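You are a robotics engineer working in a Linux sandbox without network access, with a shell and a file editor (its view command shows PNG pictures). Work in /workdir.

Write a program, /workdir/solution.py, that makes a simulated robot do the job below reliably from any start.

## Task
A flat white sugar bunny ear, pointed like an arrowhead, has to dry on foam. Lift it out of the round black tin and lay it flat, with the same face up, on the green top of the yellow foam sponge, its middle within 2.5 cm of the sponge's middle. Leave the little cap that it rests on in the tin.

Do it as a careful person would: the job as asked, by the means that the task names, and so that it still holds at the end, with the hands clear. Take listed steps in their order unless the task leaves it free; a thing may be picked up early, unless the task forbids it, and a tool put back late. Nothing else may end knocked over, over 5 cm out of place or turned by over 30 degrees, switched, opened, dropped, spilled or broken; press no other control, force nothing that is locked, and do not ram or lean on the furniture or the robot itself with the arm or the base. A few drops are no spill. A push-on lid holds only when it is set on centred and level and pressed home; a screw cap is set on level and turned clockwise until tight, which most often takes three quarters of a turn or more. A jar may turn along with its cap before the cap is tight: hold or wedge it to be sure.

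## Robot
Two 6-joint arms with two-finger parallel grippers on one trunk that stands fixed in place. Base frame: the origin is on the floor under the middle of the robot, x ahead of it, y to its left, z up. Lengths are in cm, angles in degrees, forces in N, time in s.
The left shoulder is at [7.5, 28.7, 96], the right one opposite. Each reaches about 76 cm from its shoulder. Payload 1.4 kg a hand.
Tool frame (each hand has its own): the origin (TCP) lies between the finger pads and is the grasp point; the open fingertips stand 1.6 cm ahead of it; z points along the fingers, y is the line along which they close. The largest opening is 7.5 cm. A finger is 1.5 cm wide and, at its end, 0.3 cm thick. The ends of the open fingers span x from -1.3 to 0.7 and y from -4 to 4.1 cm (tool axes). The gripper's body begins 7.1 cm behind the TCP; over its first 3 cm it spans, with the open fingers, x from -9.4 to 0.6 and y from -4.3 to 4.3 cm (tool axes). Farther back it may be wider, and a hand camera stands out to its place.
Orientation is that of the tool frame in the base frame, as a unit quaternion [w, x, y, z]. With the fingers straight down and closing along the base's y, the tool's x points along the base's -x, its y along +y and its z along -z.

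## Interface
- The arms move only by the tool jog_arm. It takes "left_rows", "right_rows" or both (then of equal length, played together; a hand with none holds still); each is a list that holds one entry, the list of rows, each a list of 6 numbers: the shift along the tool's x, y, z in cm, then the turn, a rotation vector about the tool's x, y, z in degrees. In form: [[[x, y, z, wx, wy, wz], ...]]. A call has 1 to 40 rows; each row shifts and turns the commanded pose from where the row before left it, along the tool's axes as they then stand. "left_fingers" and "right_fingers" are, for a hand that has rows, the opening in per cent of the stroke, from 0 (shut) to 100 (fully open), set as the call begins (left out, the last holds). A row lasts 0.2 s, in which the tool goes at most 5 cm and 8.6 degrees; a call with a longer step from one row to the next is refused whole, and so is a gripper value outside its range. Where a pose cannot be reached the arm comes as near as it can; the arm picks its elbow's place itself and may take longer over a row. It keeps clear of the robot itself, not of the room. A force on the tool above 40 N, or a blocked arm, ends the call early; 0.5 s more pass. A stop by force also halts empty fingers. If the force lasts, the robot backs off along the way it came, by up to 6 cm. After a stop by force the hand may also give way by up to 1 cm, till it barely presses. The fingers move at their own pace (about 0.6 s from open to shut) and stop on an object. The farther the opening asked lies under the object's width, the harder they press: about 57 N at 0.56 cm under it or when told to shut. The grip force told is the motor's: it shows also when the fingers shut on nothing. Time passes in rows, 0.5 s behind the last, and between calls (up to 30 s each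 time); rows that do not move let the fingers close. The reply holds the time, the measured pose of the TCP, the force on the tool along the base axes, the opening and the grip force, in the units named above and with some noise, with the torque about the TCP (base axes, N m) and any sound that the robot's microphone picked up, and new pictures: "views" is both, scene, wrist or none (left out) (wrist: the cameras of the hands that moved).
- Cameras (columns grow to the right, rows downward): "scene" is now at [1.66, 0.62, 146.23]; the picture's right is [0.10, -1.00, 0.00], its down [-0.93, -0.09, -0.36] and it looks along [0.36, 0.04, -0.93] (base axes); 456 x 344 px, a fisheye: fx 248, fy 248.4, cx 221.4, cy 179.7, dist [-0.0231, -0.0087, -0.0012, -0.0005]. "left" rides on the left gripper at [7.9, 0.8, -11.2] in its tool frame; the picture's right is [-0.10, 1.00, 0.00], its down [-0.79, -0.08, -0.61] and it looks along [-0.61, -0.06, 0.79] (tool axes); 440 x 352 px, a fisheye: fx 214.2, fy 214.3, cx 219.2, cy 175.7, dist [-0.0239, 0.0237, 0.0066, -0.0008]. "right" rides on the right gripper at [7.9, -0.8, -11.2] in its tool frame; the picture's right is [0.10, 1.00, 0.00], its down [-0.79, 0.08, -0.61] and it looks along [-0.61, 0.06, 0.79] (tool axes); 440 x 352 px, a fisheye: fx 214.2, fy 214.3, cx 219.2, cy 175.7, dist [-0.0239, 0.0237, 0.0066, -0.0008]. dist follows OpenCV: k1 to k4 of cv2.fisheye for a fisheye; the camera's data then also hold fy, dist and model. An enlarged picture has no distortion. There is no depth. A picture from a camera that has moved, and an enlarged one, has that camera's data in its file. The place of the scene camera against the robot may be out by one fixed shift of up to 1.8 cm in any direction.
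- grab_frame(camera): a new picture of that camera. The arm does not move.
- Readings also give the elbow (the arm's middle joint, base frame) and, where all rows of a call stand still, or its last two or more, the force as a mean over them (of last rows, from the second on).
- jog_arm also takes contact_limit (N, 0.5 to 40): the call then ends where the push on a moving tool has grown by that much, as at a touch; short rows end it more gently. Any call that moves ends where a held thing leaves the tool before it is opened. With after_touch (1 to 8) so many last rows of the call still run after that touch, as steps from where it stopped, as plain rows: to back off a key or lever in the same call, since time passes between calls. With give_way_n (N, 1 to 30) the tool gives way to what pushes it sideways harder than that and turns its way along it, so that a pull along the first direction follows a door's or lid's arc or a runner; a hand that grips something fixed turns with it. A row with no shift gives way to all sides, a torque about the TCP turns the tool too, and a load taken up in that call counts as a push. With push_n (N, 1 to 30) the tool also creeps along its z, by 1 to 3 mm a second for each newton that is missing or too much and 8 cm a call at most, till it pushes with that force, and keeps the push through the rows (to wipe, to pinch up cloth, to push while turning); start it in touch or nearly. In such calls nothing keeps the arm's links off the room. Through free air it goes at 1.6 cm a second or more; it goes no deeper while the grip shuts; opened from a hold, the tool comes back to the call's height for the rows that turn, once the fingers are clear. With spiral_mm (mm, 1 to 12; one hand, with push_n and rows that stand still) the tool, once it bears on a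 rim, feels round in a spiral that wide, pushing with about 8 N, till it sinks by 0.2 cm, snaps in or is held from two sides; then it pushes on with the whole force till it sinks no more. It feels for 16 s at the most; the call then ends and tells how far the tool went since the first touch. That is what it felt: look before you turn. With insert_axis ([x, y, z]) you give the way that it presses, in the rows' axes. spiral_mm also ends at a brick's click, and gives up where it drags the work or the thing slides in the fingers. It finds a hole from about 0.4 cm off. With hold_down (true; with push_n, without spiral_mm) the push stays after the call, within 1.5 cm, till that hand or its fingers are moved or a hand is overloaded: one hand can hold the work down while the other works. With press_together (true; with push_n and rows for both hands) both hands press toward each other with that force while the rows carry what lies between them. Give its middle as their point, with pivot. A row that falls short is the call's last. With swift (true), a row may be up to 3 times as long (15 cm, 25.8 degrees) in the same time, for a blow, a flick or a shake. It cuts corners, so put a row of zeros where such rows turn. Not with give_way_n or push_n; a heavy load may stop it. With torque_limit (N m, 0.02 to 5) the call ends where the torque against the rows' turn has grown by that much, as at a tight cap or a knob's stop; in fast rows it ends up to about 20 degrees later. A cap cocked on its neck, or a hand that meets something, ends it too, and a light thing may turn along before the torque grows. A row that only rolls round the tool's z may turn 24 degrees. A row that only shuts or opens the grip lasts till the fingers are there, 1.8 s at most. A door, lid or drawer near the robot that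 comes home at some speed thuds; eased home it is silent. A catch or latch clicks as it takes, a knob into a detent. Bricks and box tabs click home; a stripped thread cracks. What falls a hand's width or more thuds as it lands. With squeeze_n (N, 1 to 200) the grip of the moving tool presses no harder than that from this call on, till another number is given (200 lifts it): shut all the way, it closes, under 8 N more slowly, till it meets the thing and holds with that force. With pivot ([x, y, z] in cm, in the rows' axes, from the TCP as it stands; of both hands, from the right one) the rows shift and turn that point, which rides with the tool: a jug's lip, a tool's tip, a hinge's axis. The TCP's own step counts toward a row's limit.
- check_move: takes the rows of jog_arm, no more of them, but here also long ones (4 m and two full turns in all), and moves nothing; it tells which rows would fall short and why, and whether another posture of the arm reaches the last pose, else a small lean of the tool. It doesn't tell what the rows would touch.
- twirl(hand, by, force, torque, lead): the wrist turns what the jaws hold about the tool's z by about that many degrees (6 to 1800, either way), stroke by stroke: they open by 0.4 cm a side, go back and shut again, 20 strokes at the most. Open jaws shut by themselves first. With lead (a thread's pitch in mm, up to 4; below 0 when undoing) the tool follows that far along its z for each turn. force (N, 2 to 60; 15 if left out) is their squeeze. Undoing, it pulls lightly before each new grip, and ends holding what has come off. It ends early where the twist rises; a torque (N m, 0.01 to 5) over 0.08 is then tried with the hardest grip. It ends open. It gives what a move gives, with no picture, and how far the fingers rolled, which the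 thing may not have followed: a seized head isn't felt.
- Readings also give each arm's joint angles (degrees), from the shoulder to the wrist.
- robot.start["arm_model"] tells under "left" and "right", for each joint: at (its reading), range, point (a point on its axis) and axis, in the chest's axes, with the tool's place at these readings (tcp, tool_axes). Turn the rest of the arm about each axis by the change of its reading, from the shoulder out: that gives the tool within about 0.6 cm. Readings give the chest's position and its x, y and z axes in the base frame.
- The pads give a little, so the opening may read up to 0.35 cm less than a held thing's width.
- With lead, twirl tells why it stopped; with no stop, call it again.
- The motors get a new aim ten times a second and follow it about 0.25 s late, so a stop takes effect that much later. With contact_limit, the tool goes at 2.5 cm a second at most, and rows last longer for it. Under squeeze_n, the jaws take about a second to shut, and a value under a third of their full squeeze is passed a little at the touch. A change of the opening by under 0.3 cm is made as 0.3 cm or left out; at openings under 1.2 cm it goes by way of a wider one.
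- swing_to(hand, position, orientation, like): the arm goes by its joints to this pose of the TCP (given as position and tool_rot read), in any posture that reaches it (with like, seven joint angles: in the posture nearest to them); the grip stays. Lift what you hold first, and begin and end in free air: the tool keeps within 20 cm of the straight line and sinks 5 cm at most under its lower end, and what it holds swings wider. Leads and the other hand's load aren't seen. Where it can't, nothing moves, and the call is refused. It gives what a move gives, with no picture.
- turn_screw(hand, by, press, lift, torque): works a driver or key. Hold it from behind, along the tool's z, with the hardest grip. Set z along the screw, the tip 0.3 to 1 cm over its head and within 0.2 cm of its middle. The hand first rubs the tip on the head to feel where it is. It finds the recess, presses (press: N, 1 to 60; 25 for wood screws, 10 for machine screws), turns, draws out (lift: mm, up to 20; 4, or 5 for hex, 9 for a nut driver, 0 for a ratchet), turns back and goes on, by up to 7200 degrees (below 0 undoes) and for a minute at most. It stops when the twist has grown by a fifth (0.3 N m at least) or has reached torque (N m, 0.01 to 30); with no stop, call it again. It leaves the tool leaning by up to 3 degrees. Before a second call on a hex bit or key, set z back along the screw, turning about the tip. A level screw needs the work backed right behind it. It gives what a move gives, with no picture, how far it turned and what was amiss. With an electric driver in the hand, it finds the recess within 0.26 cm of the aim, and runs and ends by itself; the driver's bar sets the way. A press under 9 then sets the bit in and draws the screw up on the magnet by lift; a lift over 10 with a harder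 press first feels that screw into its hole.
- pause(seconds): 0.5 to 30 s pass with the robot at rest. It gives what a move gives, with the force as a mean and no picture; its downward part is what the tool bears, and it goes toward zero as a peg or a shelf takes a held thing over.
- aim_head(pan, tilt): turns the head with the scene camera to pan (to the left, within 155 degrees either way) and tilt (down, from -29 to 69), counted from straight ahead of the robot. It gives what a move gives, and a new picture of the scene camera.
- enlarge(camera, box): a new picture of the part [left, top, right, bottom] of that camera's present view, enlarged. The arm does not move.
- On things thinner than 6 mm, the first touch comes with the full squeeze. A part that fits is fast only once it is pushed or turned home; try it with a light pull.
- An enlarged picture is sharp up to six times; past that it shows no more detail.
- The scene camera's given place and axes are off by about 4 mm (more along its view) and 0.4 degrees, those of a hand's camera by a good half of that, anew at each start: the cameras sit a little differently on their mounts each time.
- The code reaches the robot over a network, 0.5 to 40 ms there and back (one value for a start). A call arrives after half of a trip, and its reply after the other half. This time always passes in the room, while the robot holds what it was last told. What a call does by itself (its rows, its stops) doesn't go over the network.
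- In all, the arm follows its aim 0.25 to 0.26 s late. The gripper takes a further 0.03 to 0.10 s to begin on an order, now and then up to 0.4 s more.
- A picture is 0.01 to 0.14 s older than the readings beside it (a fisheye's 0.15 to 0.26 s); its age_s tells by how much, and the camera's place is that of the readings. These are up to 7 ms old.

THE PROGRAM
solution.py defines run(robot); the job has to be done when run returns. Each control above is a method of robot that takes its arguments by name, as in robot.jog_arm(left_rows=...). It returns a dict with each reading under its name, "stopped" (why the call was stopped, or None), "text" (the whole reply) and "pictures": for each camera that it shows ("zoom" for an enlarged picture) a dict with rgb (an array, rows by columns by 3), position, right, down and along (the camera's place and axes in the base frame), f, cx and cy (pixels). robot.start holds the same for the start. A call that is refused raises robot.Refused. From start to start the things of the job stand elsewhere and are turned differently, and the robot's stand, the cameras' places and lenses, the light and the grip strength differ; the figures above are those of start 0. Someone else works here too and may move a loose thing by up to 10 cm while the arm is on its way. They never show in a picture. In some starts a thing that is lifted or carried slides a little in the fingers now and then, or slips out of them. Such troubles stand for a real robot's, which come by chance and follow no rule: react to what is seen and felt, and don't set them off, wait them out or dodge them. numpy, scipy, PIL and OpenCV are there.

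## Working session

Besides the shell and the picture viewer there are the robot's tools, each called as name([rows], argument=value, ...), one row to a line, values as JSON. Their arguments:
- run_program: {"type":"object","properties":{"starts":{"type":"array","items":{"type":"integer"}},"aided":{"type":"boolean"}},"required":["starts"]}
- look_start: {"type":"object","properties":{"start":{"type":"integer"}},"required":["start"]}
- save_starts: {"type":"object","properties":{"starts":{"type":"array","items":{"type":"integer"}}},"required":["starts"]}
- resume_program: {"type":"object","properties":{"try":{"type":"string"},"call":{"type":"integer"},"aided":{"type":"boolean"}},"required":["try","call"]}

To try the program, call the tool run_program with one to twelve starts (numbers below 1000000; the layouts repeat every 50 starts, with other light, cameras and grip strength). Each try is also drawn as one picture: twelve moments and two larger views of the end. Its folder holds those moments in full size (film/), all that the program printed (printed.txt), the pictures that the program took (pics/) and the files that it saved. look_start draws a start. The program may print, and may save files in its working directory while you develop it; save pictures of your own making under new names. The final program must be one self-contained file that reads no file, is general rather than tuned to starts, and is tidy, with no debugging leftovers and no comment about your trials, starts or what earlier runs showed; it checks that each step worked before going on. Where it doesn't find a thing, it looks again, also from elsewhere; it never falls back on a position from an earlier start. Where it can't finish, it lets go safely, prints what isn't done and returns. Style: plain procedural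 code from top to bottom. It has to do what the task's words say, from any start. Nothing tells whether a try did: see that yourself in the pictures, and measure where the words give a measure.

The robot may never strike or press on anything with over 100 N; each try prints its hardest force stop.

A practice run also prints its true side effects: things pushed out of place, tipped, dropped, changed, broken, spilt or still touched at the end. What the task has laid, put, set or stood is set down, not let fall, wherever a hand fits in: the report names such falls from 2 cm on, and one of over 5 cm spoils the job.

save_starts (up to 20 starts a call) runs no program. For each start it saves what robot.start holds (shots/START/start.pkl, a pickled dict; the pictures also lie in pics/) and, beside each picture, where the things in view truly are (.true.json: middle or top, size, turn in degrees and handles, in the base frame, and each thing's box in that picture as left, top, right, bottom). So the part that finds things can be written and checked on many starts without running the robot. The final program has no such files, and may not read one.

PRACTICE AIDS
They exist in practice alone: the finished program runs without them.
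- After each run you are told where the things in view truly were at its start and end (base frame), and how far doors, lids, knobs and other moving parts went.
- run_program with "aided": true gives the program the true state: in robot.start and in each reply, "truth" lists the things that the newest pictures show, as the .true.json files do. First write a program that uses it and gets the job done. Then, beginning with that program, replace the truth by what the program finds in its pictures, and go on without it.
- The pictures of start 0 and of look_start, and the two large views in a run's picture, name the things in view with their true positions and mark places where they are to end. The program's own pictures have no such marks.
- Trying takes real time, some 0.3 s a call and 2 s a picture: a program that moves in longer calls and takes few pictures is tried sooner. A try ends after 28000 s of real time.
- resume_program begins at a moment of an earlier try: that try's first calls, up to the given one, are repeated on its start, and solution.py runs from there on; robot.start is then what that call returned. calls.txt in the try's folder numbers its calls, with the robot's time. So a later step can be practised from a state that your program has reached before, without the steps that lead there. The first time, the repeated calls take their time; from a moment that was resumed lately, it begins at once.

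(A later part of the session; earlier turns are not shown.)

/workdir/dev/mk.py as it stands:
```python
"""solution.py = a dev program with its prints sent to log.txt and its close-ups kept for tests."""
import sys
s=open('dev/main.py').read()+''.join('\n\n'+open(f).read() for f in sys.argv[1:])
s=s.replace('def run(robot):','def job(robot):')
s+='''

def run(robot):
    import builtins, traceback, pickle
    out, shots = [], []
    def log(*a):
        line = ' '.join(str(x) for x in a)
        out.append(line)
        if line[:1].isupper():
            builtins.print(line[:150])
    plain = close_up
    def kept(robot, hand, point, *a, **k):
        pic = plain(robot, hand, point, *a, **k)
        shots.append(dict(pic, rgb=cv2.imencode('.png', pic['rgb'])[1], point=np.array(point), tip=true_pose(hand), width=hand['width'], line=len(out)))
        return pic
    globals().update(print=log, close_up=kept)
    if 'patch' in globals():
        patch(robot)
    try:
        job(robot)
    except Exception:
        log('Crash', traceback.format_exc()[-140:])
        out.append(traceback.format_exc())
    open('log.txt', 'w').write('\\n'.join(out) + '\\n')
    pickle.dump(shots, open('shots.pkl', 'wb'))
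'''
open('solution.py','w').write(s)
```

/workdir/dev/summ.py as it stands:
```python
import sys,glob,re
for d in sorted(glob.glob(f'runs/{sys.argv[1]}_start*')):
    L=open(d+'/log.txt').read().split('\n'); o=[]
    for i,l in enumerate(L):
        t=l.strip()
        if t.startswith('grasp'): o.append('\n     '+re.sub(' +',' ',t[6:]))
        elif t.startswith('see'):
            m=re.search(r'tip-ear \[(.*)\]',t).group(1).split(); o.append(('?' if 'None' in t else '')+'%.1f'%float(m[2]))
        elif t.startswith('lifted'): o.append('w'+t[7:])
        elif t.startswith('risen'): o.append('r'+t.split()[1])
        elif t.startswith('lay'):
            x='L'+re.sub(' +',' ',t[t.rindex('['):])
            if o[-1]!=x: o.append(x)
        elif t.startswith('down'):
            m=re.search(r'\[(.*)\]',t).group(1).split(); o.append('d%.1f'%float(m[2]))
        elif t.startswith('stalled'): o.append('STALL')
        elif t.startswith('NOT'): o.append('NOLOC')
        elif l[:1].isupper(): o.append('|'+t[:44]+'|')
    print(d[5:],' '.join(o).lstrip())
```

View /workdir/runs/073_start41/film.png

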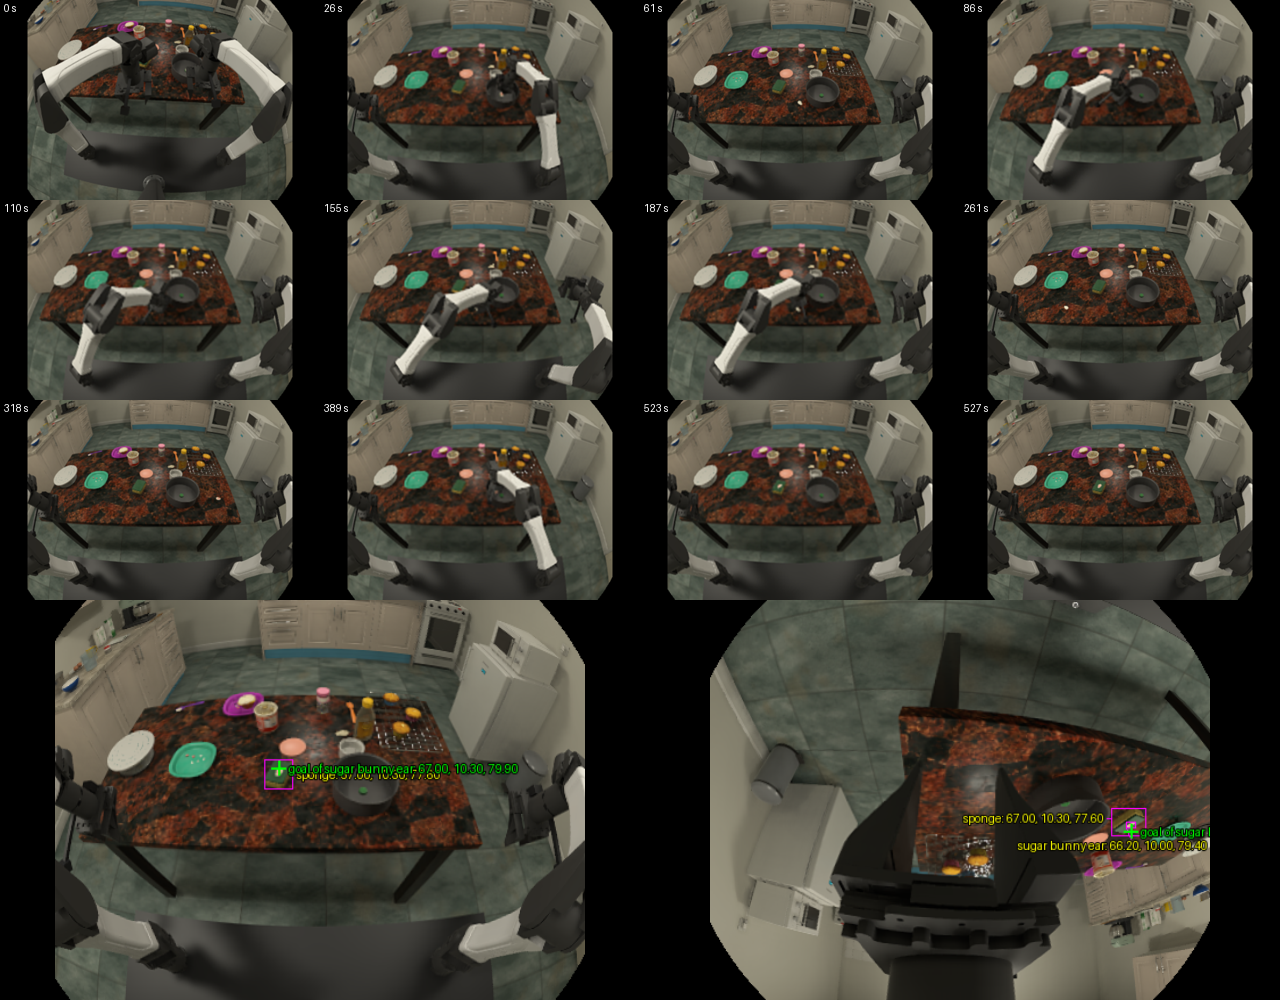

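```bash
cd /workdir; for f in p_slide t_slide p_high p_sq p_sq7; do echo "=== $f"; cat dev/$f.py; done; grep -l "held thing left" runs/*/printed.txt | tr '\n' ' '; echo; grep -c "held thing left" runs/*/printed.txt | grep -v ':0' | tr '\n' ' '
```

```text
=== p_slide
def patch(robot):
    globals().update(FARTHEST_X=999)
    plain_jog, plain_pinch, state = jog, pinch, {}
    def held(robot, hand):
        tip, axes = true_pose(hand)
        pic = close_up(robot, hand, tip + axes @ state['mid'])
        tip, axes = true_pose(hand)
        T = state['axes'] @ axes.T
        pic = dict(pic, position=T @ (pic['position'] - tip), right=T @ pic['right'], down=T @ pic['down'], along=T @ pic['along'])
        sc, e = fit_ear(pic, PINK_INSET, (state['axes'] @ state['mid'])[2] - 0.2, HELD); e = e if sc > 0.55 else None
        print('         HELD', None if e is None else np.r_[e[:3], np.degrees(e[3:]).round(0)], 'w', hand['width'], 'z', tip[2].round(1))
    def my_pinch(robot, hand, ear, yaw, tilt, *a):
        state.clear()
        rim = plain_pinch(robot, hand, ear, yaw, tilt, *a)
        if rim is not None:
            state.update(mid=rim.mean(0), axes=tool_axes(0, tilt), hand=hand)
            held(robot, hand)
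        return rim
    def my_jog(robot, hand, rows, **o):
        r = plain_jog(robot, hand, rows, **o)
        if o or not holding(hand):
            state.clear()
        if state and state['hand'] is hand:
            held(robot, hand)
        return r
    globals().update(jog=my_jog, pinch=my_pinch)
=== t_slide
import sys, pickle, time, glob; sys.path.insert(0,'dev')
from main import *
from util import load, shots
import main, os
main.print=lambda *a: None
for d in sorted(sum([glob.glob('runs/'+g) for g in sys.argv[1:]],[])):
    S=shots(d)
    k=[i for i,p in enumerate(S) if 2<p['width']<3.6 and S[i-1]['width']>p['width']+0.5]
    if not k: continue
    p=S[k[0]]; tip,axes=p['tip']
    e=ear_by_inset(p,p['point'][2],LYING)
    if e is None: continue
    def intool(e):
        R=Rotation.from_euler('ZYX', e[3:] * [1, -1, 1]).as_matrix()
        return e[:3]+R[:,2]*0.2,R
    m0,R0=intool(e)
    fs=[f[:-4] for f in sorted(glob.glob(d+'/pics/*.png'))]
    zs=[i for i,f in enumerate(fs) if f.endswith('zoom') and load(f)['position'][2]<120]
    out=[]
    for f in fs[zs[-1]:]:
        if f.endswith(('left','right')):
            q=load(f); q=dict(q,position=p['position'],right=p['right'],down=p['down'],along=p['along'])
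            g=ear_by_inset(q,e[2],HELD)
            if g is None: out.append('none'); continue
            m,R=intool(g)
            out.append(str(((m-m0)).round(2))+str(np.degrees(Rotation.from_matrix(R@R0.T).as_rotvec()).round(0)))
    print(d[5:],'depth',round(m0[2]-tip[2],2),' '.join(out))
=== p_high
def patch(robot):
    plain_lay, flags = lay, {'first': True}
    def my_lay(robot, hand, scene, spot, rim, tilt):
        if not flags['first']:
            return plain_lay(robot, hand, scene, spot, rim, tilt)
        flags['first'] = False
        ease(robot, hand, np.radians(-30) * hand['side'])
        move(robot, hand, np.array([45, scene['tin'][1] + 17, 96.5]), tool_axes(np.radians(-35) * hand['side'], np.radians(50)))
        set_fingers(robot, hand, 5)
        hand['width'] = 0
        print('Dropped at', true_pose(hand)[0])
        return False
    globals().update(lay=my_lay)
=== p_sq
SQUEEZE = 10.0
=== p_sq7
SQUEEZE = 7.0
runs/007_start0/printed.txt runs/007_start3/printed.txt runs/011_start3/printed.txt runs/011_start7/printed.txt runs/014_start1/printed.txt runs/017_start20/printed.txt runs/018_start26/printed.txt runs/022_start2/printed.txt runs/022_start6/printed.txt runs/035_start11/printed.txt runs/035_start13/printed.txt runs/035_start23/printed.txt runs/035_start27/printed.txt runs/035_start4/printed.txt runs/036_start27/printed.txt runs/036_start54/printed.txt runs/037_start206/printed.txt runs/039_start255/printed.txt runs/039_start273/printed.txt runs/046_start4/printed.txt runs/052_start407/printed.txt runs/052_start424/printed.txt runs/053_start401/printed.txt runs/053_start403/printed.txt runs/053_start405/printed.txt runs/053_start415/printed.txt runs/053_start422/printed.txt runs/057_start615/printed.txt runs/057_start711/printed.txt runs/057_start800/printed.txt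 runs/057_start821/printed.txt runs/059_start1008/printed.txt runs/059_start1026/printed.txt runs/060_start1113/printed.txt runs/060_start1120/printed.txt runs/060_start615/printed.txt runs/061_start36/printed.txt runs/062_start255/printed.txt runs/064_start1226/printed.txt runs/066_start1405/printed.txt runs/066_start1414/printed.txt runs/067_start1405/printed.txt runs/068_start1631/printed.txt runs/068_start1633/printed.txt runs/068_start1638/printed.txt runs/070_start41/printed.txt runs/073_start41/printed.txt 
runs/007_start0/printed.txt:1 runs/007_start3/printed.txt:1 runs/011_start3/printed.txt:1 runs/011_start7/printed.txt:1 runs/014_start1/printed.txt:1 runs/017_start20/printed.txt:1 runs/018_start26/printed.txt:1 runs/022_start2/printed.txt:1 runs/022_start6/printed.txt:1 runs/035_start11/printed.txt:1 runs/035_start13/printed.txt:1 runs/035_start23/printed.txt:2 runs/035_start27/printed.txt:2 runs/035_start4/printed.txt:1 runs/036_start27/printed.txt:2 runs/036_start54/printed.txt:2 runs/037_start206/printed.txt:1 runs/039_start255/printed.txt:2 runs/039_start273/printed.txt:2 runs/046_start4/printed.txt:1 runs/052_start407/printed.txt:1 runs/052_start424/printed.txt:2 runs/053_start401/printed.txt:1 runs/053_start403/printed.txt:3 runs/053_start405/printed.txt:1 runs/053_start415/printed.txt:1 runs/053_start422/printed.txt:1 runs/057_start615/printed.txt:1 runs/057_start711/printed.txt:1 runs/057_start800/printed.txt:1 runs/057_start821/printed.txt:1 runs/059_start1008/printed.txt:1 runs/059_start1026/printed.txt:1 runs/060_start1113/printed.txt:1 runs/060_start1120/printed.txt:1 runs/060_start615/printed.txt:1 runs/061_start36/printed.txt:1 runs/062_start255/printed.txt:2 runs/064_start1226/printed.txt:1 runs/066_start1405/printed.txt:1 runs/066_start1414/printed.txt:3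 runs/067_start1405/printed.txt:1 runs/068_start1631/printed.txt:1 runs/068_start1633/printed.txt:1 runs/068_start1638/printed.txt:1 runs/070_start41/printed.txt:2 runs/073_start41/printed.txt:4 
```

```bash
cd /workdir; for f in $(grep -l "HELD" runs/*/log.txt); do echo "== $f"; grep -E "HELD|left the tool" $f | grep -v "^ *\[" | sed 's/  */ /g' | cut -c1-90 | head -14; done | head -230
```

```text
== runs/019_start0/log.txt
 HELD (array([ 0.61, -0.01, 0.95]), array([267., 1., 0.])) w 3.42 z 76.6
 HELD (array([ 0.59, -0.02, 0.95]), array([269., 7., 0.])) w 3.42 z 78.5
 HELD (array([ 0.59, -0.02, 0.95]), array([269., 7., 0.])) w 3.42 z 86.0
 HELD (array([ 0.66, -0.01, 0.91]), array([270., 7., -0.])) w 3.42 z 87.5
 HELD (array([-3.03, -0.1 , 2.98]), array([156., 13., 3.])) w 3.42 z 82.3
 HELD (array([ 0.65, -0.03, 0.91]), array([271., 12., -0.])) w 3.34 z 80.1
 HELD (array([-3.66, -0.18, 3.29]), array([163., 15., 10.])) w 3.34 z 79.3
== runs/019_start1/log.txt
 HELD (array([ 0.5 , -0. , 0.92]), array([267., 1., 1.])) w 3.4 z 76.6
 HELD (array([0.51, 0. , 0.92]), array([268., 1., 1.])) w 3.4 z 78.6
 HELD (array([0.5 , 0. , 0.92]), array([268., 1., 1.])) w 3.4 z 86.1
 HELD (array([0.56, 0.01, 0.78]), array([272., 3., 1.])) w 3.4 z 87.4
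 HELD None w 3.4 z 82.0
 HELD (array([ 0.28, -0.04, 1.01]), array([256., 8., 6.])) w 3.4 z 80.0
 HELD (array([ 0.53, -0. , 0.81]), array([267., 4., 2.])) w 3.4 z 79.4
== runs/019_start12/log.txt
 HELD (array([ 0.43, -0.02, 0.87]), array([267., 2., 1.])) w 3.39 z 76.6
 HELD (array([ 0.46, -0.02, 0.85]), array([269., 1., 1.])) w 3.39 z 78.5
 HELD (array([-3.52, -0.17, 3.17]), array([160., 16., 5.])) w 3.35 z 86.0
 HELD (array([ 0.42, -0.05, 0.86]), array([266., 12., 1.])) w 3.35 z 87.8
 HELD (array([ 0.4 , -0.05, 0.87]), array([265., 12., 1.])) w 3.35 z 82.3
 HELD (array([ 0.39, -0.05, 0.88]), array([265., 12., 1.])) w 3.35 z 80.2
 HELD (array([ 0.46, -0.04, 0.85]), array([267., 11., 2.])) w 3.35 z 79.3
== runs/019_start15/log.txt
 HELD (array([ 0.3 , -0.01, 0.74]), array([268., 1., 0.])) w 3.41 z 76.8
 HELD (array([ 0.31, -0.01, 0.74]), array([269., 1., 0.])) w 3.41 z 78.7
 HELD (array([ 0.3 , -0.01, 0.75]), array([269., 1., 0.])) w 3.41 z 86.0
 HELD (array([ 0.39, -0.01, 0.69]), array([269., 1., 0.])) w 3.41 z 87.4
 HELD (array([ 0.38, -0.01, 0.69]), array([268., 1., 0.])) w 3.41 z 82.4
 HELD (array([ 0.2 , -0.05, 0.83]), array([259., 5., 2.])) w 3.41 z 79.7
 HELD (array([ 0.25, -0.04, 0.81]), array([260., 4., 3.])) w 3.41 z 79.2
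== runs/019_start18/log.txt
 HELD (array([ 0.52, -0.01, 1. ]), array([268., 1., 1.])) w 3.42 z 76.5
 HELD (array([ 0.54, -0.01, 0.99]), array([269., 1., 0.])) w 3.42 z 78.3
 HELD (array([ 0.53, -0.01, 1. ]), array([269., 1., 0.])) w 3.42 z 86.0
 HELD (array([ 0.01, -0.1 , 1.39]), array([255., 14., 9.])) w 3.39 z 87.6
 HELD (array([ 0.55, -0.02, 0.97]), array([272., 9., 0.])) w 3.39 z 82.3
 HELD (array([ 0.56, -0.02, 0.96]), array([273., 8., 0.])) w 3.39 z 79.8
 HELD (array([ 0.56, -0.02, 0.96]), array([273., 8., -0.])) w 3.39 z 79.4
== runs/019_start20/log.txt
 HELD (array([ 0.44, -0.02, 0.86]), array([268., 1., 1.])) w 3.41 z 76.6
 HELD (array([ 0.45, -0.01, 0.86]), array([269., 1., 1.])) w 3.41 z 78.4
 HELD (array([ 0.45, -0.01, 0.86]), array([269., 1., 1.])) w 3.41 z 85.8
 HELD (array([ 0.54, -0.01, 0.8 ]), array([268., 1., 0.])) w 3.41 z 87.5
 HELD (array([ 0.52, -0.01, 0.81]), array([268., 1., 0.])) w 3.41 z 82.2
 HELD (array([0.58, 0. , 0.77]), array([277., 2., 1.])) w 3.38 z 80.0
 HELD (array([ 0.58, -0. , 0.76]), array([277., 3., 1.])) w 3.38 z 79.3
== runs/019_start27/log.txt
 HELD (array([ 0.44, -0.01, 0.77]), array([267., 1., 1.])) w 3.38 z 76.7
 HELD (array([ 0.46, -0. , 0.76]), array([268., 1., 1.])) w 3.38 z 78.4
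 HELD (array([ 0.46, -0. , 0.76]), array([268., 1., 1.])) w 3.38 z 86.1
 HELD (array([0.51, 0. , 0.72]), array([269., 0., -0.])) w 3.38 z 87.5
 HELD (array([0.5 , 0. , 0.73]), array([269., 1., -0.])) w 3.38 z 82.5
 HELD (array([ 0.48, -0. , 0.74]), array([269., 1., 0.])) w 3.38 z 79.8
 HELD (array([ 0.46, -0.01, 0.78]), array([263., 3., 2.])) w 3.38 z 79.4
== runs/019_start28/log.txt
 HELD (array([ 0.36, -0.02, 1.04]), array([267., 1., 1.])) w 3.41 z 76.4
 HELD (array([ 0.36, -0.01, 1.04]), array([268., 1., 0.])) w 3.41 z 78.5
 HELD (array([ 0.35, -0.02, 1.05]), array([268., 1., 0.])) w 3.41 z 86.2
 HELD (array([ 0.42, -0.01, 0.99]), array([270., 1., -0.])) w 3.41 z 87.3
 HELD (array([ 0.41, -0.01, 1. ]), array([269., 1., -0.])) w 3.41 z 82.1
 HELD (array([ 0.43, -0.01, 1. ]), array([268., 1., 0.])) w 3.41 z 80.1
 HELD (array([ 0.43, -0.01, 0.99]), array([269., 1., -0.])) w 3.41 z 79.3
== runs/019_start29/log.txt
 HELD (array([0.5 , 0.01, 1. ]), array([92., 1., -0.])) w 3.42 z 76.6
 HELD (array([0.51, 0. , 0.99]), array([92., 1., -0.])) w 3.42 z 79.0
 HELD (array([0.51, 0. , 0.99]), array([91., 0., 0.])) w 3.42 z 86.2
 HELD (array([0.52, 0.01, 0.99]), array([92., 1., -0.])) w 3.42 z 86.8
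 HELD (array([0.51, 0.01, 0.99]), array([452., 1., -0.])) w 3.42 z 82.2
 HELD (array([0.49, 0.01, 1.01]), array([93., 1., -0.])) w 3.42 z 80.0
 HELD (array([-0.03, 0.1 , 1.39]), array([470., 7., -5.])) w 3.42 z 79.1
== runs/019_start3/log.txt
 HELD (array([ 0.35, -0.01, 1.05]), array([268., 1., 1.])) w 3.4 z 76.5
 HELD (array([ 0.37, -0. , 1.04]), array([269., 1., 0.])) w 3.42 z 78.4
 HELD (array([ 0.36, -0. , 1.05]), array([269., 1., 0.])) w 3.42 z 86.0
 HELD (array([ 0.42, -0.02, 0.97]), array([274., 7., -0.])) w 3.4 z 87.5
 HELD (array([ 0.41, -0.02, 0.98]), array([274., 7., -0.])) w 3.4 z 82.4
 HELD (array([ 0.43, -0.02, 0.97]), array([273., 7., 0.])) w 3.4 z 80.0
 HELD (array([ 0.34, -0.04, 1.08]), array([263., 11., 5.])) w 3.4 z 79.4
== runs/044_start305/log.txt
 HELD [ 0.47 0.01 0.81 268. -5. 0. ] w 3.4 z 76.7
 HELD [ 0.46 0.01 0.82 268. -5. 0. ] w 3.4 z 78.1
 HELD [ 0.47 0.01 0.82 268. -4. 0. ] w 3.4 z 85.9
 HELD [ 0.53 0.02 0.82 267. -7. 0. ] w 3.38 z 87.4
 HELD [ 0.54 0.02 0.81 266. -6. 0. ] w 3.38 z 82.1
 HELD [ 0.52 0.02 0.82 268. -7. 0. ] w 3.38 z 80.8
 HELD [ 0.51 0.02 0.83 269. -7. 0. ] w 3.38 z 80.1
 HELD [ 0.52 0.02 0.82 268. -7. 0. ] w 3.38 z 79.8
 HELD [ 0.53 0.03 0.81 268. -7. 0. ] w 3.38 z 79.3
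== runs/044_start306/log.txt
 HELD [ 0.44 0.01 0.78 267. -5. 0. ] w 3.38 z 76.7
 HELD [ 0.42 0.01 0.79 268. -5. 0. ] w 3.38 z 78.4
 HELD [ 0.42 0.01 0.79 268. -5. 0. ] w 3.38 z 86.3
 HELD [ 0.48 0.01 0.76 269. -5. 0. ] w 3.38 z 87.4
 HELD [ 0.47 0.01 0.76 268. -5. -0. ] w 3.38 z 82.5
 HELD [ 0.48 0.01 0.76 268. -5. -0. ] w 3.38 z 80.6
 HELD [ 0.48 0.01 0.76 268. -5. -0. ] w 3.38 z 80.0
 HELD [ 0.48 0.01 0.76 268. -5. 0. ] w 3.38 z 79.6
== runs/044_start312/log.txt
 HELD [ 0.41 -0.01 0.88 267. 1. 0. ] w 3.4 z 76.6
 HELD [ 0.41 -0.01 0.88 268. 0. -0. ] w 3.4 z 78.4
 HELD [ 0.41 -0.01 0.88 268. 0. 0. ] w 3.4 z 86.0
 HELD [ 0.51 0. 0.83 268. 0. -0. ] w 3.4 z 87.6
 HELD [ 0.5 0. 0.83 267. 0. -0. ] w 3.4 z 82.3
 HELD [ 0.5 0. 0.83 267. 0. -0. ] w 3.4 z 80.9
 HELD [ 0.49 0. 0.84 267. 1. -0. ] w 3.4 z 80.0
 HELD [ 0.51 0.01 0.82 268. 0. -0. ] w 3.4 z 79.5
== runs/044_start314/log.txt
 HELD [ 0.22 -0.03 0.63 91. -10. 1. ] w 3.34 z 76.9
 HELD [ 0.23 -0.04 0.62 91. -10. 1. ] w 3.34 z 78.1
 HELD [ 0.23 -0.03 0.62 91. -11. 1. ] w 3.34 z 86.1
 HELD [ 0.14 -0.03 0.68 92. -11. 1. ] w 3.34 z 86.4
 HELD [ 0.15 -0.03 0.67 91. -11. 1. ] w 3.34 z 82.2
 HELD [ 0.13 -0.03 0.68 91. -11. 1. ] w 3.34 z 81.0
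 HELD [ 0.08 0.01 0.74 100. -7. -0. ] w 3.34 z 80.1
 HELD [ 0.13 0. 0.72 101. -7. -1. ] w 3.34 z 79.5
== runs/044_start319/log.txt
 HELD [ 0.56 -0.01 0.83 268. -0. 1. ] w 3.4 z 76.6
 HELD [ 0.56 -0.01 0.84 269. -0. 1. ] w 3.4 z 78.4
 HELD [ 0.56 -0.01 0.84 269. -0. 1. ] w 3.4 z 86.1
 HELD [ 0.63 0. 0.79 268. -0. 1. ] w 3.4 z 87.5
 HELD [ 0.6 -0. 0.81 269. -0. 1. ] w 3.4 z 82.4
 HELD None w 3.4 z 80.9
 HELD [ 0.61 -0. 0.8 267. 0. 0. ] w 3.4 z 79.2
== runs/044_start320/log.txt
 HELD [ 0.44 0. 0.83 268. -5. 0. ] w 3.4 z 76.7
 HELD [ 0.43 -0. 0.86 268. -4. 0. ] w 3.4 z 78.3
 HELD [ 0.44 0. 0.85 268. -4. 0. ] w 3.4 z 85.8
 HELD [ 0.52 0.01 0.8 269. -5. 0. ] w 3.4 z 87.5
 HELD [ 0.51 0.01 0.81 268. -4. -0. ] w 3.4 z 82.1
 HELD [ 0.51 0.01 0.81 267. -4. -0. ] w 3.4 z 81.1
 HELD [ 0.5 0.01 0.81 268. -4. -0. ] w 3.4 z 79.1
== runs/044_start323/log.txt
 HELD [ 0.49 -0.02 0.67 91. -5. -0. ] w 3.38 z 76.8
 HELD [ 0.48 -0.01 0.67 91. -5. 0. ] w 3.38 z 78.4
 HELD [ 0.49 -0.02 0.67 91. -5. 0. ] w 3.38 z 85.6
 HELD [ 0.47 -0.01 0.69 92. -5. -0. ] w 3.38 z 87.0
 HELD [ 0.42 -0.02 0.66 92. -10. 0. ] w 3.35 z 81.9
 HELD [ 0.41 -0.02 0.67 92. -10. 0. ] w 3.35 z 81.5
 HELD [ 0.4 -0.01 0.68 92. -10. -0. ] w 3.35 z 80.0
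 HELD [ 0.42 -0. 0.69 99. -7. -1. ] w 3.35 z 79.4
== runs/044_start326/log.txt
 HELD [ 0.47 0.04 0.65 267. -10. 0. ] w 3.35 z 76.8
 HELD [ 0.45 0.04 0.68 268. -10. 0. ] w 3.35 z 78.1
 HELD [ 0.46 0.04 0.67 268. -9. 0. ] w 3.35 z 85.5
 HELD [ 0.53 0.03 0.64 271. -11. 0. ] w 3.35 z 87.4
 HELD [ 0.5 0.03 0.65 272. -12. 0. ] w 3.35 z 81.8
 HELD [ 0.49 0.04 0.65 273. -12. 0. ] w 3.35 z 81.3
 HELD [ 0.5 0.03 0.65 272. -11. 0. ] w 3.35 z 80.5
 HELD [ 0.48 0.03 0.66 273. -12. 0. ] w 3.35 z 79.4
== runs/045_start305/log.txt
 HELD [ 0.46 0.02 0.83 268. -5. 0. ] w 3.38 z 76.7
 HELD [ 0.48 0.02 0.82 268. -5. 0. ] w 3.38 z 77.9
 HELD [ 0.46 0.02 0.83 268. -5. 0. ] w 3.38 z 86.3
 HELD [ 0.52 0.02 0.8 267. -5. 0. ] w 3.38 z 87.3
 HELD [ 0.52 0.02 0.8 268. -5. 0. ] w 3.38 z 82.0
 HELD [ 0.51 0.02 0.8 268. -5. 0. ] w 3.38 z 81.3
 HELD [ 0.5 0.02 0.8 267. -5. 0. ] w 3.38 z 80.5
 HELD [ 0.51 0.02 0.8 268. -5. 0. ] w 3.38 z 79.3
== runs/045_start306/log.txt
 HELD [ 0.42 0.01 0.78 267. -5. 0. ] w 3.38 z 76.7
 HELD [ 0.41 0.01 0.78 268. -5. 0. ] w 3.38 z 78.1
 HELD [ 0.41 0.01 0.78 268. -5. 0. ] w 3.38 z 85.9
 HELD [ 0.47 0.02 0.75 268. -5. -0. ] w 3.38 z 87.5
 HELD [ 0.47 0.01 0.75 267. -5. -0. ] w 3.38 z 82.7
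 HELD [ 0.45 0.01 0.76 268. -5. -0. ] w 3.38 z 80.4
 HELD [ 0.46 0.01 0.75 268. -5. -0. ] w 3.38 z 80.3
 HELD [ 0.47 0.01 0.74 268. -5. 0. ] w 3.38 z 79.3
== runs/045_start312/log.txt
 HELD [ 0.36 -0.01 0.97 266. 0. 0. ] w 3.38 z 76.6
 HELD [ 0.38 -0.01 0.96 267. -0. 0. ] w 3.39 z 78.5
 HELD [ 0.37 -0.01 0.96 267. -0. 0. ] w 3.39 z 86.3
 HELD [ 0.44 0. 0.92 266. 0. 0. ] w 3.39 z 87.6
 HELD [ 0.45 0. 0.91 267. -0. -0. ] w 3.39 z 82.5
 HELD [ 0.46 0. 0.91 267. -0. 0. ] w 3.39 z 80.8
 HELD [ 0.44 0. 0.92 267. -0. 0. ] w 3.39 z 79.9
 HELD [ 0.45 0. 0.92 266. 0. 0. ] w 3.39 z 79.8
 HELD [ 0.45 0. 0.91 267. -0. 0. ] w 3.39 z 79.3
== runs/045_start314/log.txt
 HELD [ 0.41 -0.03 0.63 92. -10. 1. ] w 3.34 z 76.9
 HELD [ 0.41 -0.03 0.64 91. -10. 1. ] w 3.34 z 78.1
 HELD [ 0.39 -0.03 0.64 90. -11. 1. ] w 3.34 z 86.1
 HELD [ 0.34 -0.02 0.68 92. -10. 1. ] w 3.34 z 86.5
 HELD [ 0.31 -0.02 0.7 91. -11. 1. ] w 3.34 z 82.1
 HELD [ 0.33 -0.02 0.69 91. -10. 1. ] w 3.34 z 81.0
 HELD [ -2.57 0.05 2.44 326. -12. -6. ] w 3.34 z 80.1
 HELD [ 0.36 -0. 0.71 100. -7. -1. ] w 3.34 z 79.5
== runs/045_start323/log.txt
 HELD [ 0.39 -0.02 0.79 91. -5. 1. ] w 3.38 z 76.7
 HELD [ 0.38 -0.01 0.8 91. -4. 1. ] w 3.38 z 78.3
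 HELD [ 0.39 -0.02 0.79 90. -5. 1. ] w 3.38 z 86.3
 HELD [ 0.38 -0.01 0.81 92. -4. 0. ] w 3.38 z 87.2
 HELD [ 0.36 -0.01 0.82 91. -4. 1. ] w 3.38 z 82.2
 HELD [ 0.37 -0.01 0.82 91. -5. 1. ] w 3.38 z 81.3
 HELD [ 0.37 0.01 0.84 96. -2. -1. ] w 3.38 z 79.9
 HELD [ 0.35 0.02 0.87 99. -1. -2. ] w 3.38 z 79.7
== runs/045_start326/log.txt
 HELD [ 0.46 0.04 0.64 268. -10. -0. ] w 3.35 z 76.8
 HELD [ 0.45 0.04 0.65 268. -10. -0. ] w 3.35 z 78.1
 HELD [ 0.46 0.04 0.65 268. -10. -0. ] w 3.35 z 85.7
 HELD [ 0.51 0.04 0.62 273. -12. 0. ] w 3.35 z 87.2
 HELD [ 0.5 0.03 0.62 272. -12. -0. ] w 3.35 z 81.6
 HELD [ 0.48 0.04 0.64 273. -12. -0. ] w 3.35 z 81.5
 HELD [ 0.49 0.03 0.63 272. -12. -0. ] w 3.35 z 80.9
 HELD [ 0.49 0.03 0.63 273. -12. 0. ] w 3.35 z 79.4
```

```bash
cd /workdir; grep -l "thud" runs/*/log.txt | tr '\n' ' '; echo; grep -l "Dropped at" runs/*/log.txt | sed 's/_start.*//' | uniq | tr '\n' ' '; python dev/mk.py dev/p_high.py
```

```text
runs/017_start20/log.txt runs/022_start6/log.txt runs/035_start13/log.txt runs/036_start27/log.txt runs/036_start54/log.txt runs/039_start255/log.txt runs/039_start273/log.txt runs/046_start4/log.txt runs/052_start424/log.txt runs/053_start401/log.txt runs/053_start405/log.txt runs/053_start422/log.txt runs/057_start800/log.txt runs/060_start615/log.txt runs/066_start1405/log.txt runs/066_start1414/log.txt runs/067_start1405/log.txt runs/073_start41/log.txt 
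runs/022 runs/035 runs/036 runs/046 runs/052 runs/053 runs/057 runs/058 runs/060 runs/068 
```

run_program(starts=[1800,1803,1807,1812])

```text
start 1800: the program ran to its end; ended at 130 s after 93 calls; force stops 0; side effects: none; picture: runs/074_start1800/film.png
truly, at the start (base frame, cm): sugar bunny ear middle [51.0, -15.0, 77.7], turned 0.0 degrees; sponge middle [48.7, 18.1, 77.6]; cake tin middle [51.0, -15.0, 79.7], turned -90.0 degrees; lid middle [51.0, -15.0, 76.9], turned -90.0 degrees
truly, at the end (base frame, cm): sugar bunny ear middle [48.7, 17.9, 79.4], turned 169.0 degrees; sponge middle [48.7, 18.1, 77.6]
truly, parts that move: golden syrup bottle flip lid turns from 0 (shut) to 150 (open) degrees: -0 at the start, -0 to -0 on the way, -0 at the end
Dropped at [45.03  2.63 96.6 ]
Done: the ear lies pink face up on the sponge, 0.3 cm from its middle.

start 1803: the program ran to its end; ended at 126 s after 90 calls; force stops 0; side effects: none; picture: runs/074_start1803/film.png
truly, at the start (base frame, cm): sugar bunny ear middle [51.0, -16.9, 77.7], turned 0.0 degrees; sponge middle [51.3, 2.6, 77.6]; cake tin middle [51.0, -16.9, 79.7], turned -90.0 degrees
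truly, at the end (base frame, cm): sugar bunny ear middle [51.0, 2.7, 79.4], turned 149.0 degrees; sponge middle [51.3, 2.6, 77.6]; cake tin middle [51.0, -16.9, 79.7], turned -90.0 degrees; lid middle [50.4, -16.9, 76.9], turned -92.0 degrees
truly, parts that move: golden syrup bottle flip lid turns from 0 (shut) to 150 (open) degrees: -0 at the start, -0 to -0 on the way, -0 at the end
Dropped at [44.92 -0.68 96.63]
Done: the ear lies pink face up on the sponge, 0.1 cm from its middle.

start 1807: the program ran to its end; ended at 128 s after 93 calls; force stops 0; side effects: none; picture: runs/074_start1807/film.png
truly, at the start (base frame, cm): sugar bunny ear middle [51.0, -12.9, 77.7], turned 0.0 degrees; sponge middle [59.5, 20.4, 77.6]; cake tin middle [51.0, -12.9, 79.7], turned -90.0 degrees; lid middle [51.0, -12.9, 76.9], turned -90.0 degrees
truly, at the end (base frame, cm): sugar bunny ear middle [59.1, 20.3, 79.4], turned -15.0 degrees; sponge middle [59.5, 20.4, 77.6]
truly, parts that move: golden syrup bottle flip lid turns from 0 (shut) to 150 (open) degrees: -0 at the start, -0 to -0 on the way, -0 at the end
Dropped at [45.13  3.68 96.55]
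Done: the ear lies pink face up on the sponge, 0.2 cm from its middle.

start 1812: the program ran to its end; ended at 497 s after 333 calls; force stops 0; side effects: ear was dropped, not set down; picture: runs/074_start1812/film.png
truly, at the start (base frame, cm): sugar bunny ear middle [50.4, -12.0, 77.7], turned 0.0 degrees; sponge middle [51.9, 22.1, 77.6]; cake tin middle [50.4, -12.0, 79.7], turned -90.0 degrees; lid middle [50.4, -12.0, 76.9], turned -90.0 degrees
truly, at the end (base frame, cm): sugar bunny ear middle [52.3, 16.3, 76.2], turned 158.0 degrees; sponge middle [50.0, 23.5, 77.6]
truly, parts that move: golden syrup bottle flip lid turns from 0 (shut) to 150 (open) degrees: -0 at the start, -0 to -0 on the way, -0 at the end
Dropped at [45.02  4.87 96.68]
The right hand stopped early: stopped in row 17 (right hand): the held thing left the tool; the commanded pose is now the measured one
The fingers did not close on the ear alone.
The fingers did not close on the ear alone.
The right hand stopped early: stopped in row 4 (right hand): the held thing left the tool; the commanded pose is now the measured one
The ear is not where it was seen.
The left hand stopped early: stopped in row 9 (left hand): the held thing left the tool; the commanded pose is now the measured one
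Not done: the ear has not been laid face up on the middle of the sponge.
```

```bash
cd /workdir; python dev/summ.py 074; grep -E "scene tin|grasp|lay |beside|stopped early|thud|Dropped|risen|The " runs/074_start1812/log.txt | cut -c1-420
```

```text
074_start1800 right 2.23 [90. 25. 0.] slack 7.4 0.8 -0.1 -0.6 -0.8 w3.41 r3.41 |Dropped at [45.03  2.63 96.6 ]| 
     left 0.4 [180. 10. 0.] slack 7.5 1.4 0.5 0.2 0.1 0.1 0.1 w2.07 r2.07 L[-14.67 11. ] d1.9 d1.7 d1.4 d1.1 d0.6 d0.5 |Done: the ear lies pink face up on the spong|
074_start1803 right 1.22 [90. 20. 0.] slack 7.4 0.8 -0.1 -0.5 -0.9 w3.41 r3.41 |Dropped at [44.92 -0.68 96.63]| 
     left 2.64 [180. 20. 0.] slack 6.5 1.5 0.4 0.1 0.1 0.1 0.1 w2.05 r2.05 L[-32.16 26. ] d2.1 d1.2 d0.8 d0.5 |Done: the ear lies pink face up on the spong|
074_start1807 right 9.1 [90. 25. -5.] slack 9.3 0.8 -0.1 -0.5 -0.8 -0.8 w3.41 r3.41 |Dropped at [45.13  3.68 96.55]| 
     left 1.36 [0. 7.5 0. ] slack 4.2 1.4 0.5 0.2 0.2 0.2 0.1 w2.05 r2.05 L[-10.9 14. ] L[-10.9 17. ] d2.3 d1.5 d0.9 d0.3 |Done: the ear lies pink face up on the spong|
074_start1812 NOLOC 
     right 3.78 [90. 22.5 0. ] slack 8.2 0.8 -0.1 -0.7 -0.7 w3.4 r3.4 |Dropped at [45.02  4.87 96.68]| 
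     left 4.87 [15. 0. 0.] slack 3.3 ?1.2 ?0.5 ?0.1 ?0.1 ?0.1 ?0.1 w2.05 r2.05 8.3 4.4 2.4 0.8 -0.2 -0.7 -0.7 |The right hand stopped early: stopped in row| 
     right 14.79 [270. 22.5 0. ] slack 6.7 ?1.1 ?0.9 ?0.8 ?0.4 ?-0.1 ?-0.3 |The fingers did not close on the ear alone.| 
     right 40.16 [30. 7.5 0. ] slack 8.1 ?1.3 ?0.3 ?-0.1 ?-0.1 |The fingers did not close on the ear alone.| NOLOC 
     right 10.81 [ 0. -15. 0.] slack 3.2 ?1.7 ?0.8 ?0.6 ?0.5 ?0.5 ?0.5 w2.05 r2.05 L[39.8 20. ] d2.0 d1.2 d0.8 d0.3 
     left 1.78 [ 0. 10. 0.] slack 2.0 ?1.1 ?0.5 ?0.1 ?0.1 ?0.1 STALL STALL STALL ?0.1 w2.05 r2.05 8.7 4.6 2.6 0.8 -0.2 -0.7 -0.7 L[49.62 50. ] L[49.62 53. ] |The right hand stopped early: stopped in row| |The ear is not where it was seen.| 
     left 18.78 [278. 25. 0.] slack 1.9 1.6 1.0 0.2 0.1 0.1 |The left hand stopped early: stopped in row | w0.0 r0.0 |Not done: the ear has not been laid face up |
   scene tin [ 48.68 -12.08  83.5 ] sponge [50.31 22.11 79.2   1.42] ear [ 48.97 -12.05  77.5    6.29   0.     0.  ] True
   grasp right 3.78 [90.  22.5  0. ] slack 8.2
   risen 3.4 [ 48.63 -12.89  86.03]
Dropped at [45.02  4.87 96.68]
   scene tin [ 48.8  -12.08  83.5 ] sponge [50.36 22.13 79.2   1.43] ear [44.45  3.69 76.    6.67  0.    0.  ] False
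   grasp left 4.87 [15.  0.  0.] slack 3.3
   risen 2.05 [42.11  4.34 86.11]
The right hand stopped early: stopped in row 17 (right hand): the held thing left the tool; the commanded pose is now the measured one
       ['t: 142.9', "right joints allow a turn about the tool's z of: [80.0, -150.0]", 'heard: thud', 'stopped in row 17 (right hand): the held thing left the tool; the commanded pose is now the measured one'] [16.9, 9.8, 0.0, 102.8, 24.6, 74.7, 31.5] tip [45.21 -9.73 96.26] slack 14.776471926589196 17.932140290424172
   scene tin [ 48.8  -12.08  83.5 ] sponge [50.35 22.13 79.2   1.42] ear [45.74 -8.52 76.4   3.72  0.    0.  ] False
   grasp right 14.79 [270.   22.5   0. ] slack 6.7
The fingers did not close on the ear alone.
   scene tin [ 48.68 -12.2   83.5 ] sponge [50.36 22.16 79.2   1.42] ear None None
   scene tin [ 48.44 -12.08  83.5 ] sponge [50.3  22.17 79.2   1.42] ear None None
   scene tin [ 48.8  -12.32  83.5 ] sponge [50.4  22.05 79.2   1.43] ear None None
   grasp right 40.16 [30.   7.5  0. ] slack 8.1
The fingers did not close on the ear alone.
   scene tin [ 48.32 -12.08  83.5 ] sponge [50.34 22.19 79.2   1.41] ear [48.87 -5.07 76.4   4.77  0.    0.  ] False
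   grasp right 10.81 [  0. -15.   0.] slack 3.2
   risen 2.05 [48.59 -3.68 85.97]
   lay 8.29 [48.56  5.44 76.  ] [39.8 20. ]
   beside [0. 0. 0.] 2.3 2.3
   lay 8.27 [48.56  5.44 76.  ] [39.8 20. ]
   scene tin [ 48.44 -12.08  83.5 ] sponge [50.39 22.17 79.2   1.41] ear [48.7   5.29 76.    7.19  0.    0.  ] False
   grasp left 1.78 [ 0. 10.  0.] slack 2.0
   risen 2.05 [44.8   6.36 86.16]
   lay 4.85 [50.39 22.17 79.2 ] [49.62 50.  ]
   beside [-1.16 -8.27  0.  ] 4.2 6.4
   lay 5.1 [50.39 22.17 79.2 ] [49.62 53.  ]
The right hand stopped early: stopped in row 4 (right hand): the held thing left the tool; the commanded pose is now the measured one
   scene tin [ 48.44 -12.08  83.5 ] sponge [50.35 22.14 79.2   1.42] ear [51.67 16.11 76.    2.9   0.    0.  ] True
The ear is not where it was seen.
   scene tin [ 48.44 -12.08  83.5 ] sponge [50.36 22.15 79.2   1.42] ear [51.66 16.1  76.    2.9   0.    0.  ] True
   grasp left 18.78 [278.  25.   0.] slack 1.9
The left hand stopped early: stopped in row 9 (left hand): the held thing left the tool; the commanded pose is now the measured one
   risen 0.0 [50.31 16.32 77.02]
   scene tin [ 48.44 -12.08  83.5 ] sponge [48.44 23.56 79.2   1.57] ear [51.03 16.44 76.    2.79  0.    0.  ] True
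```

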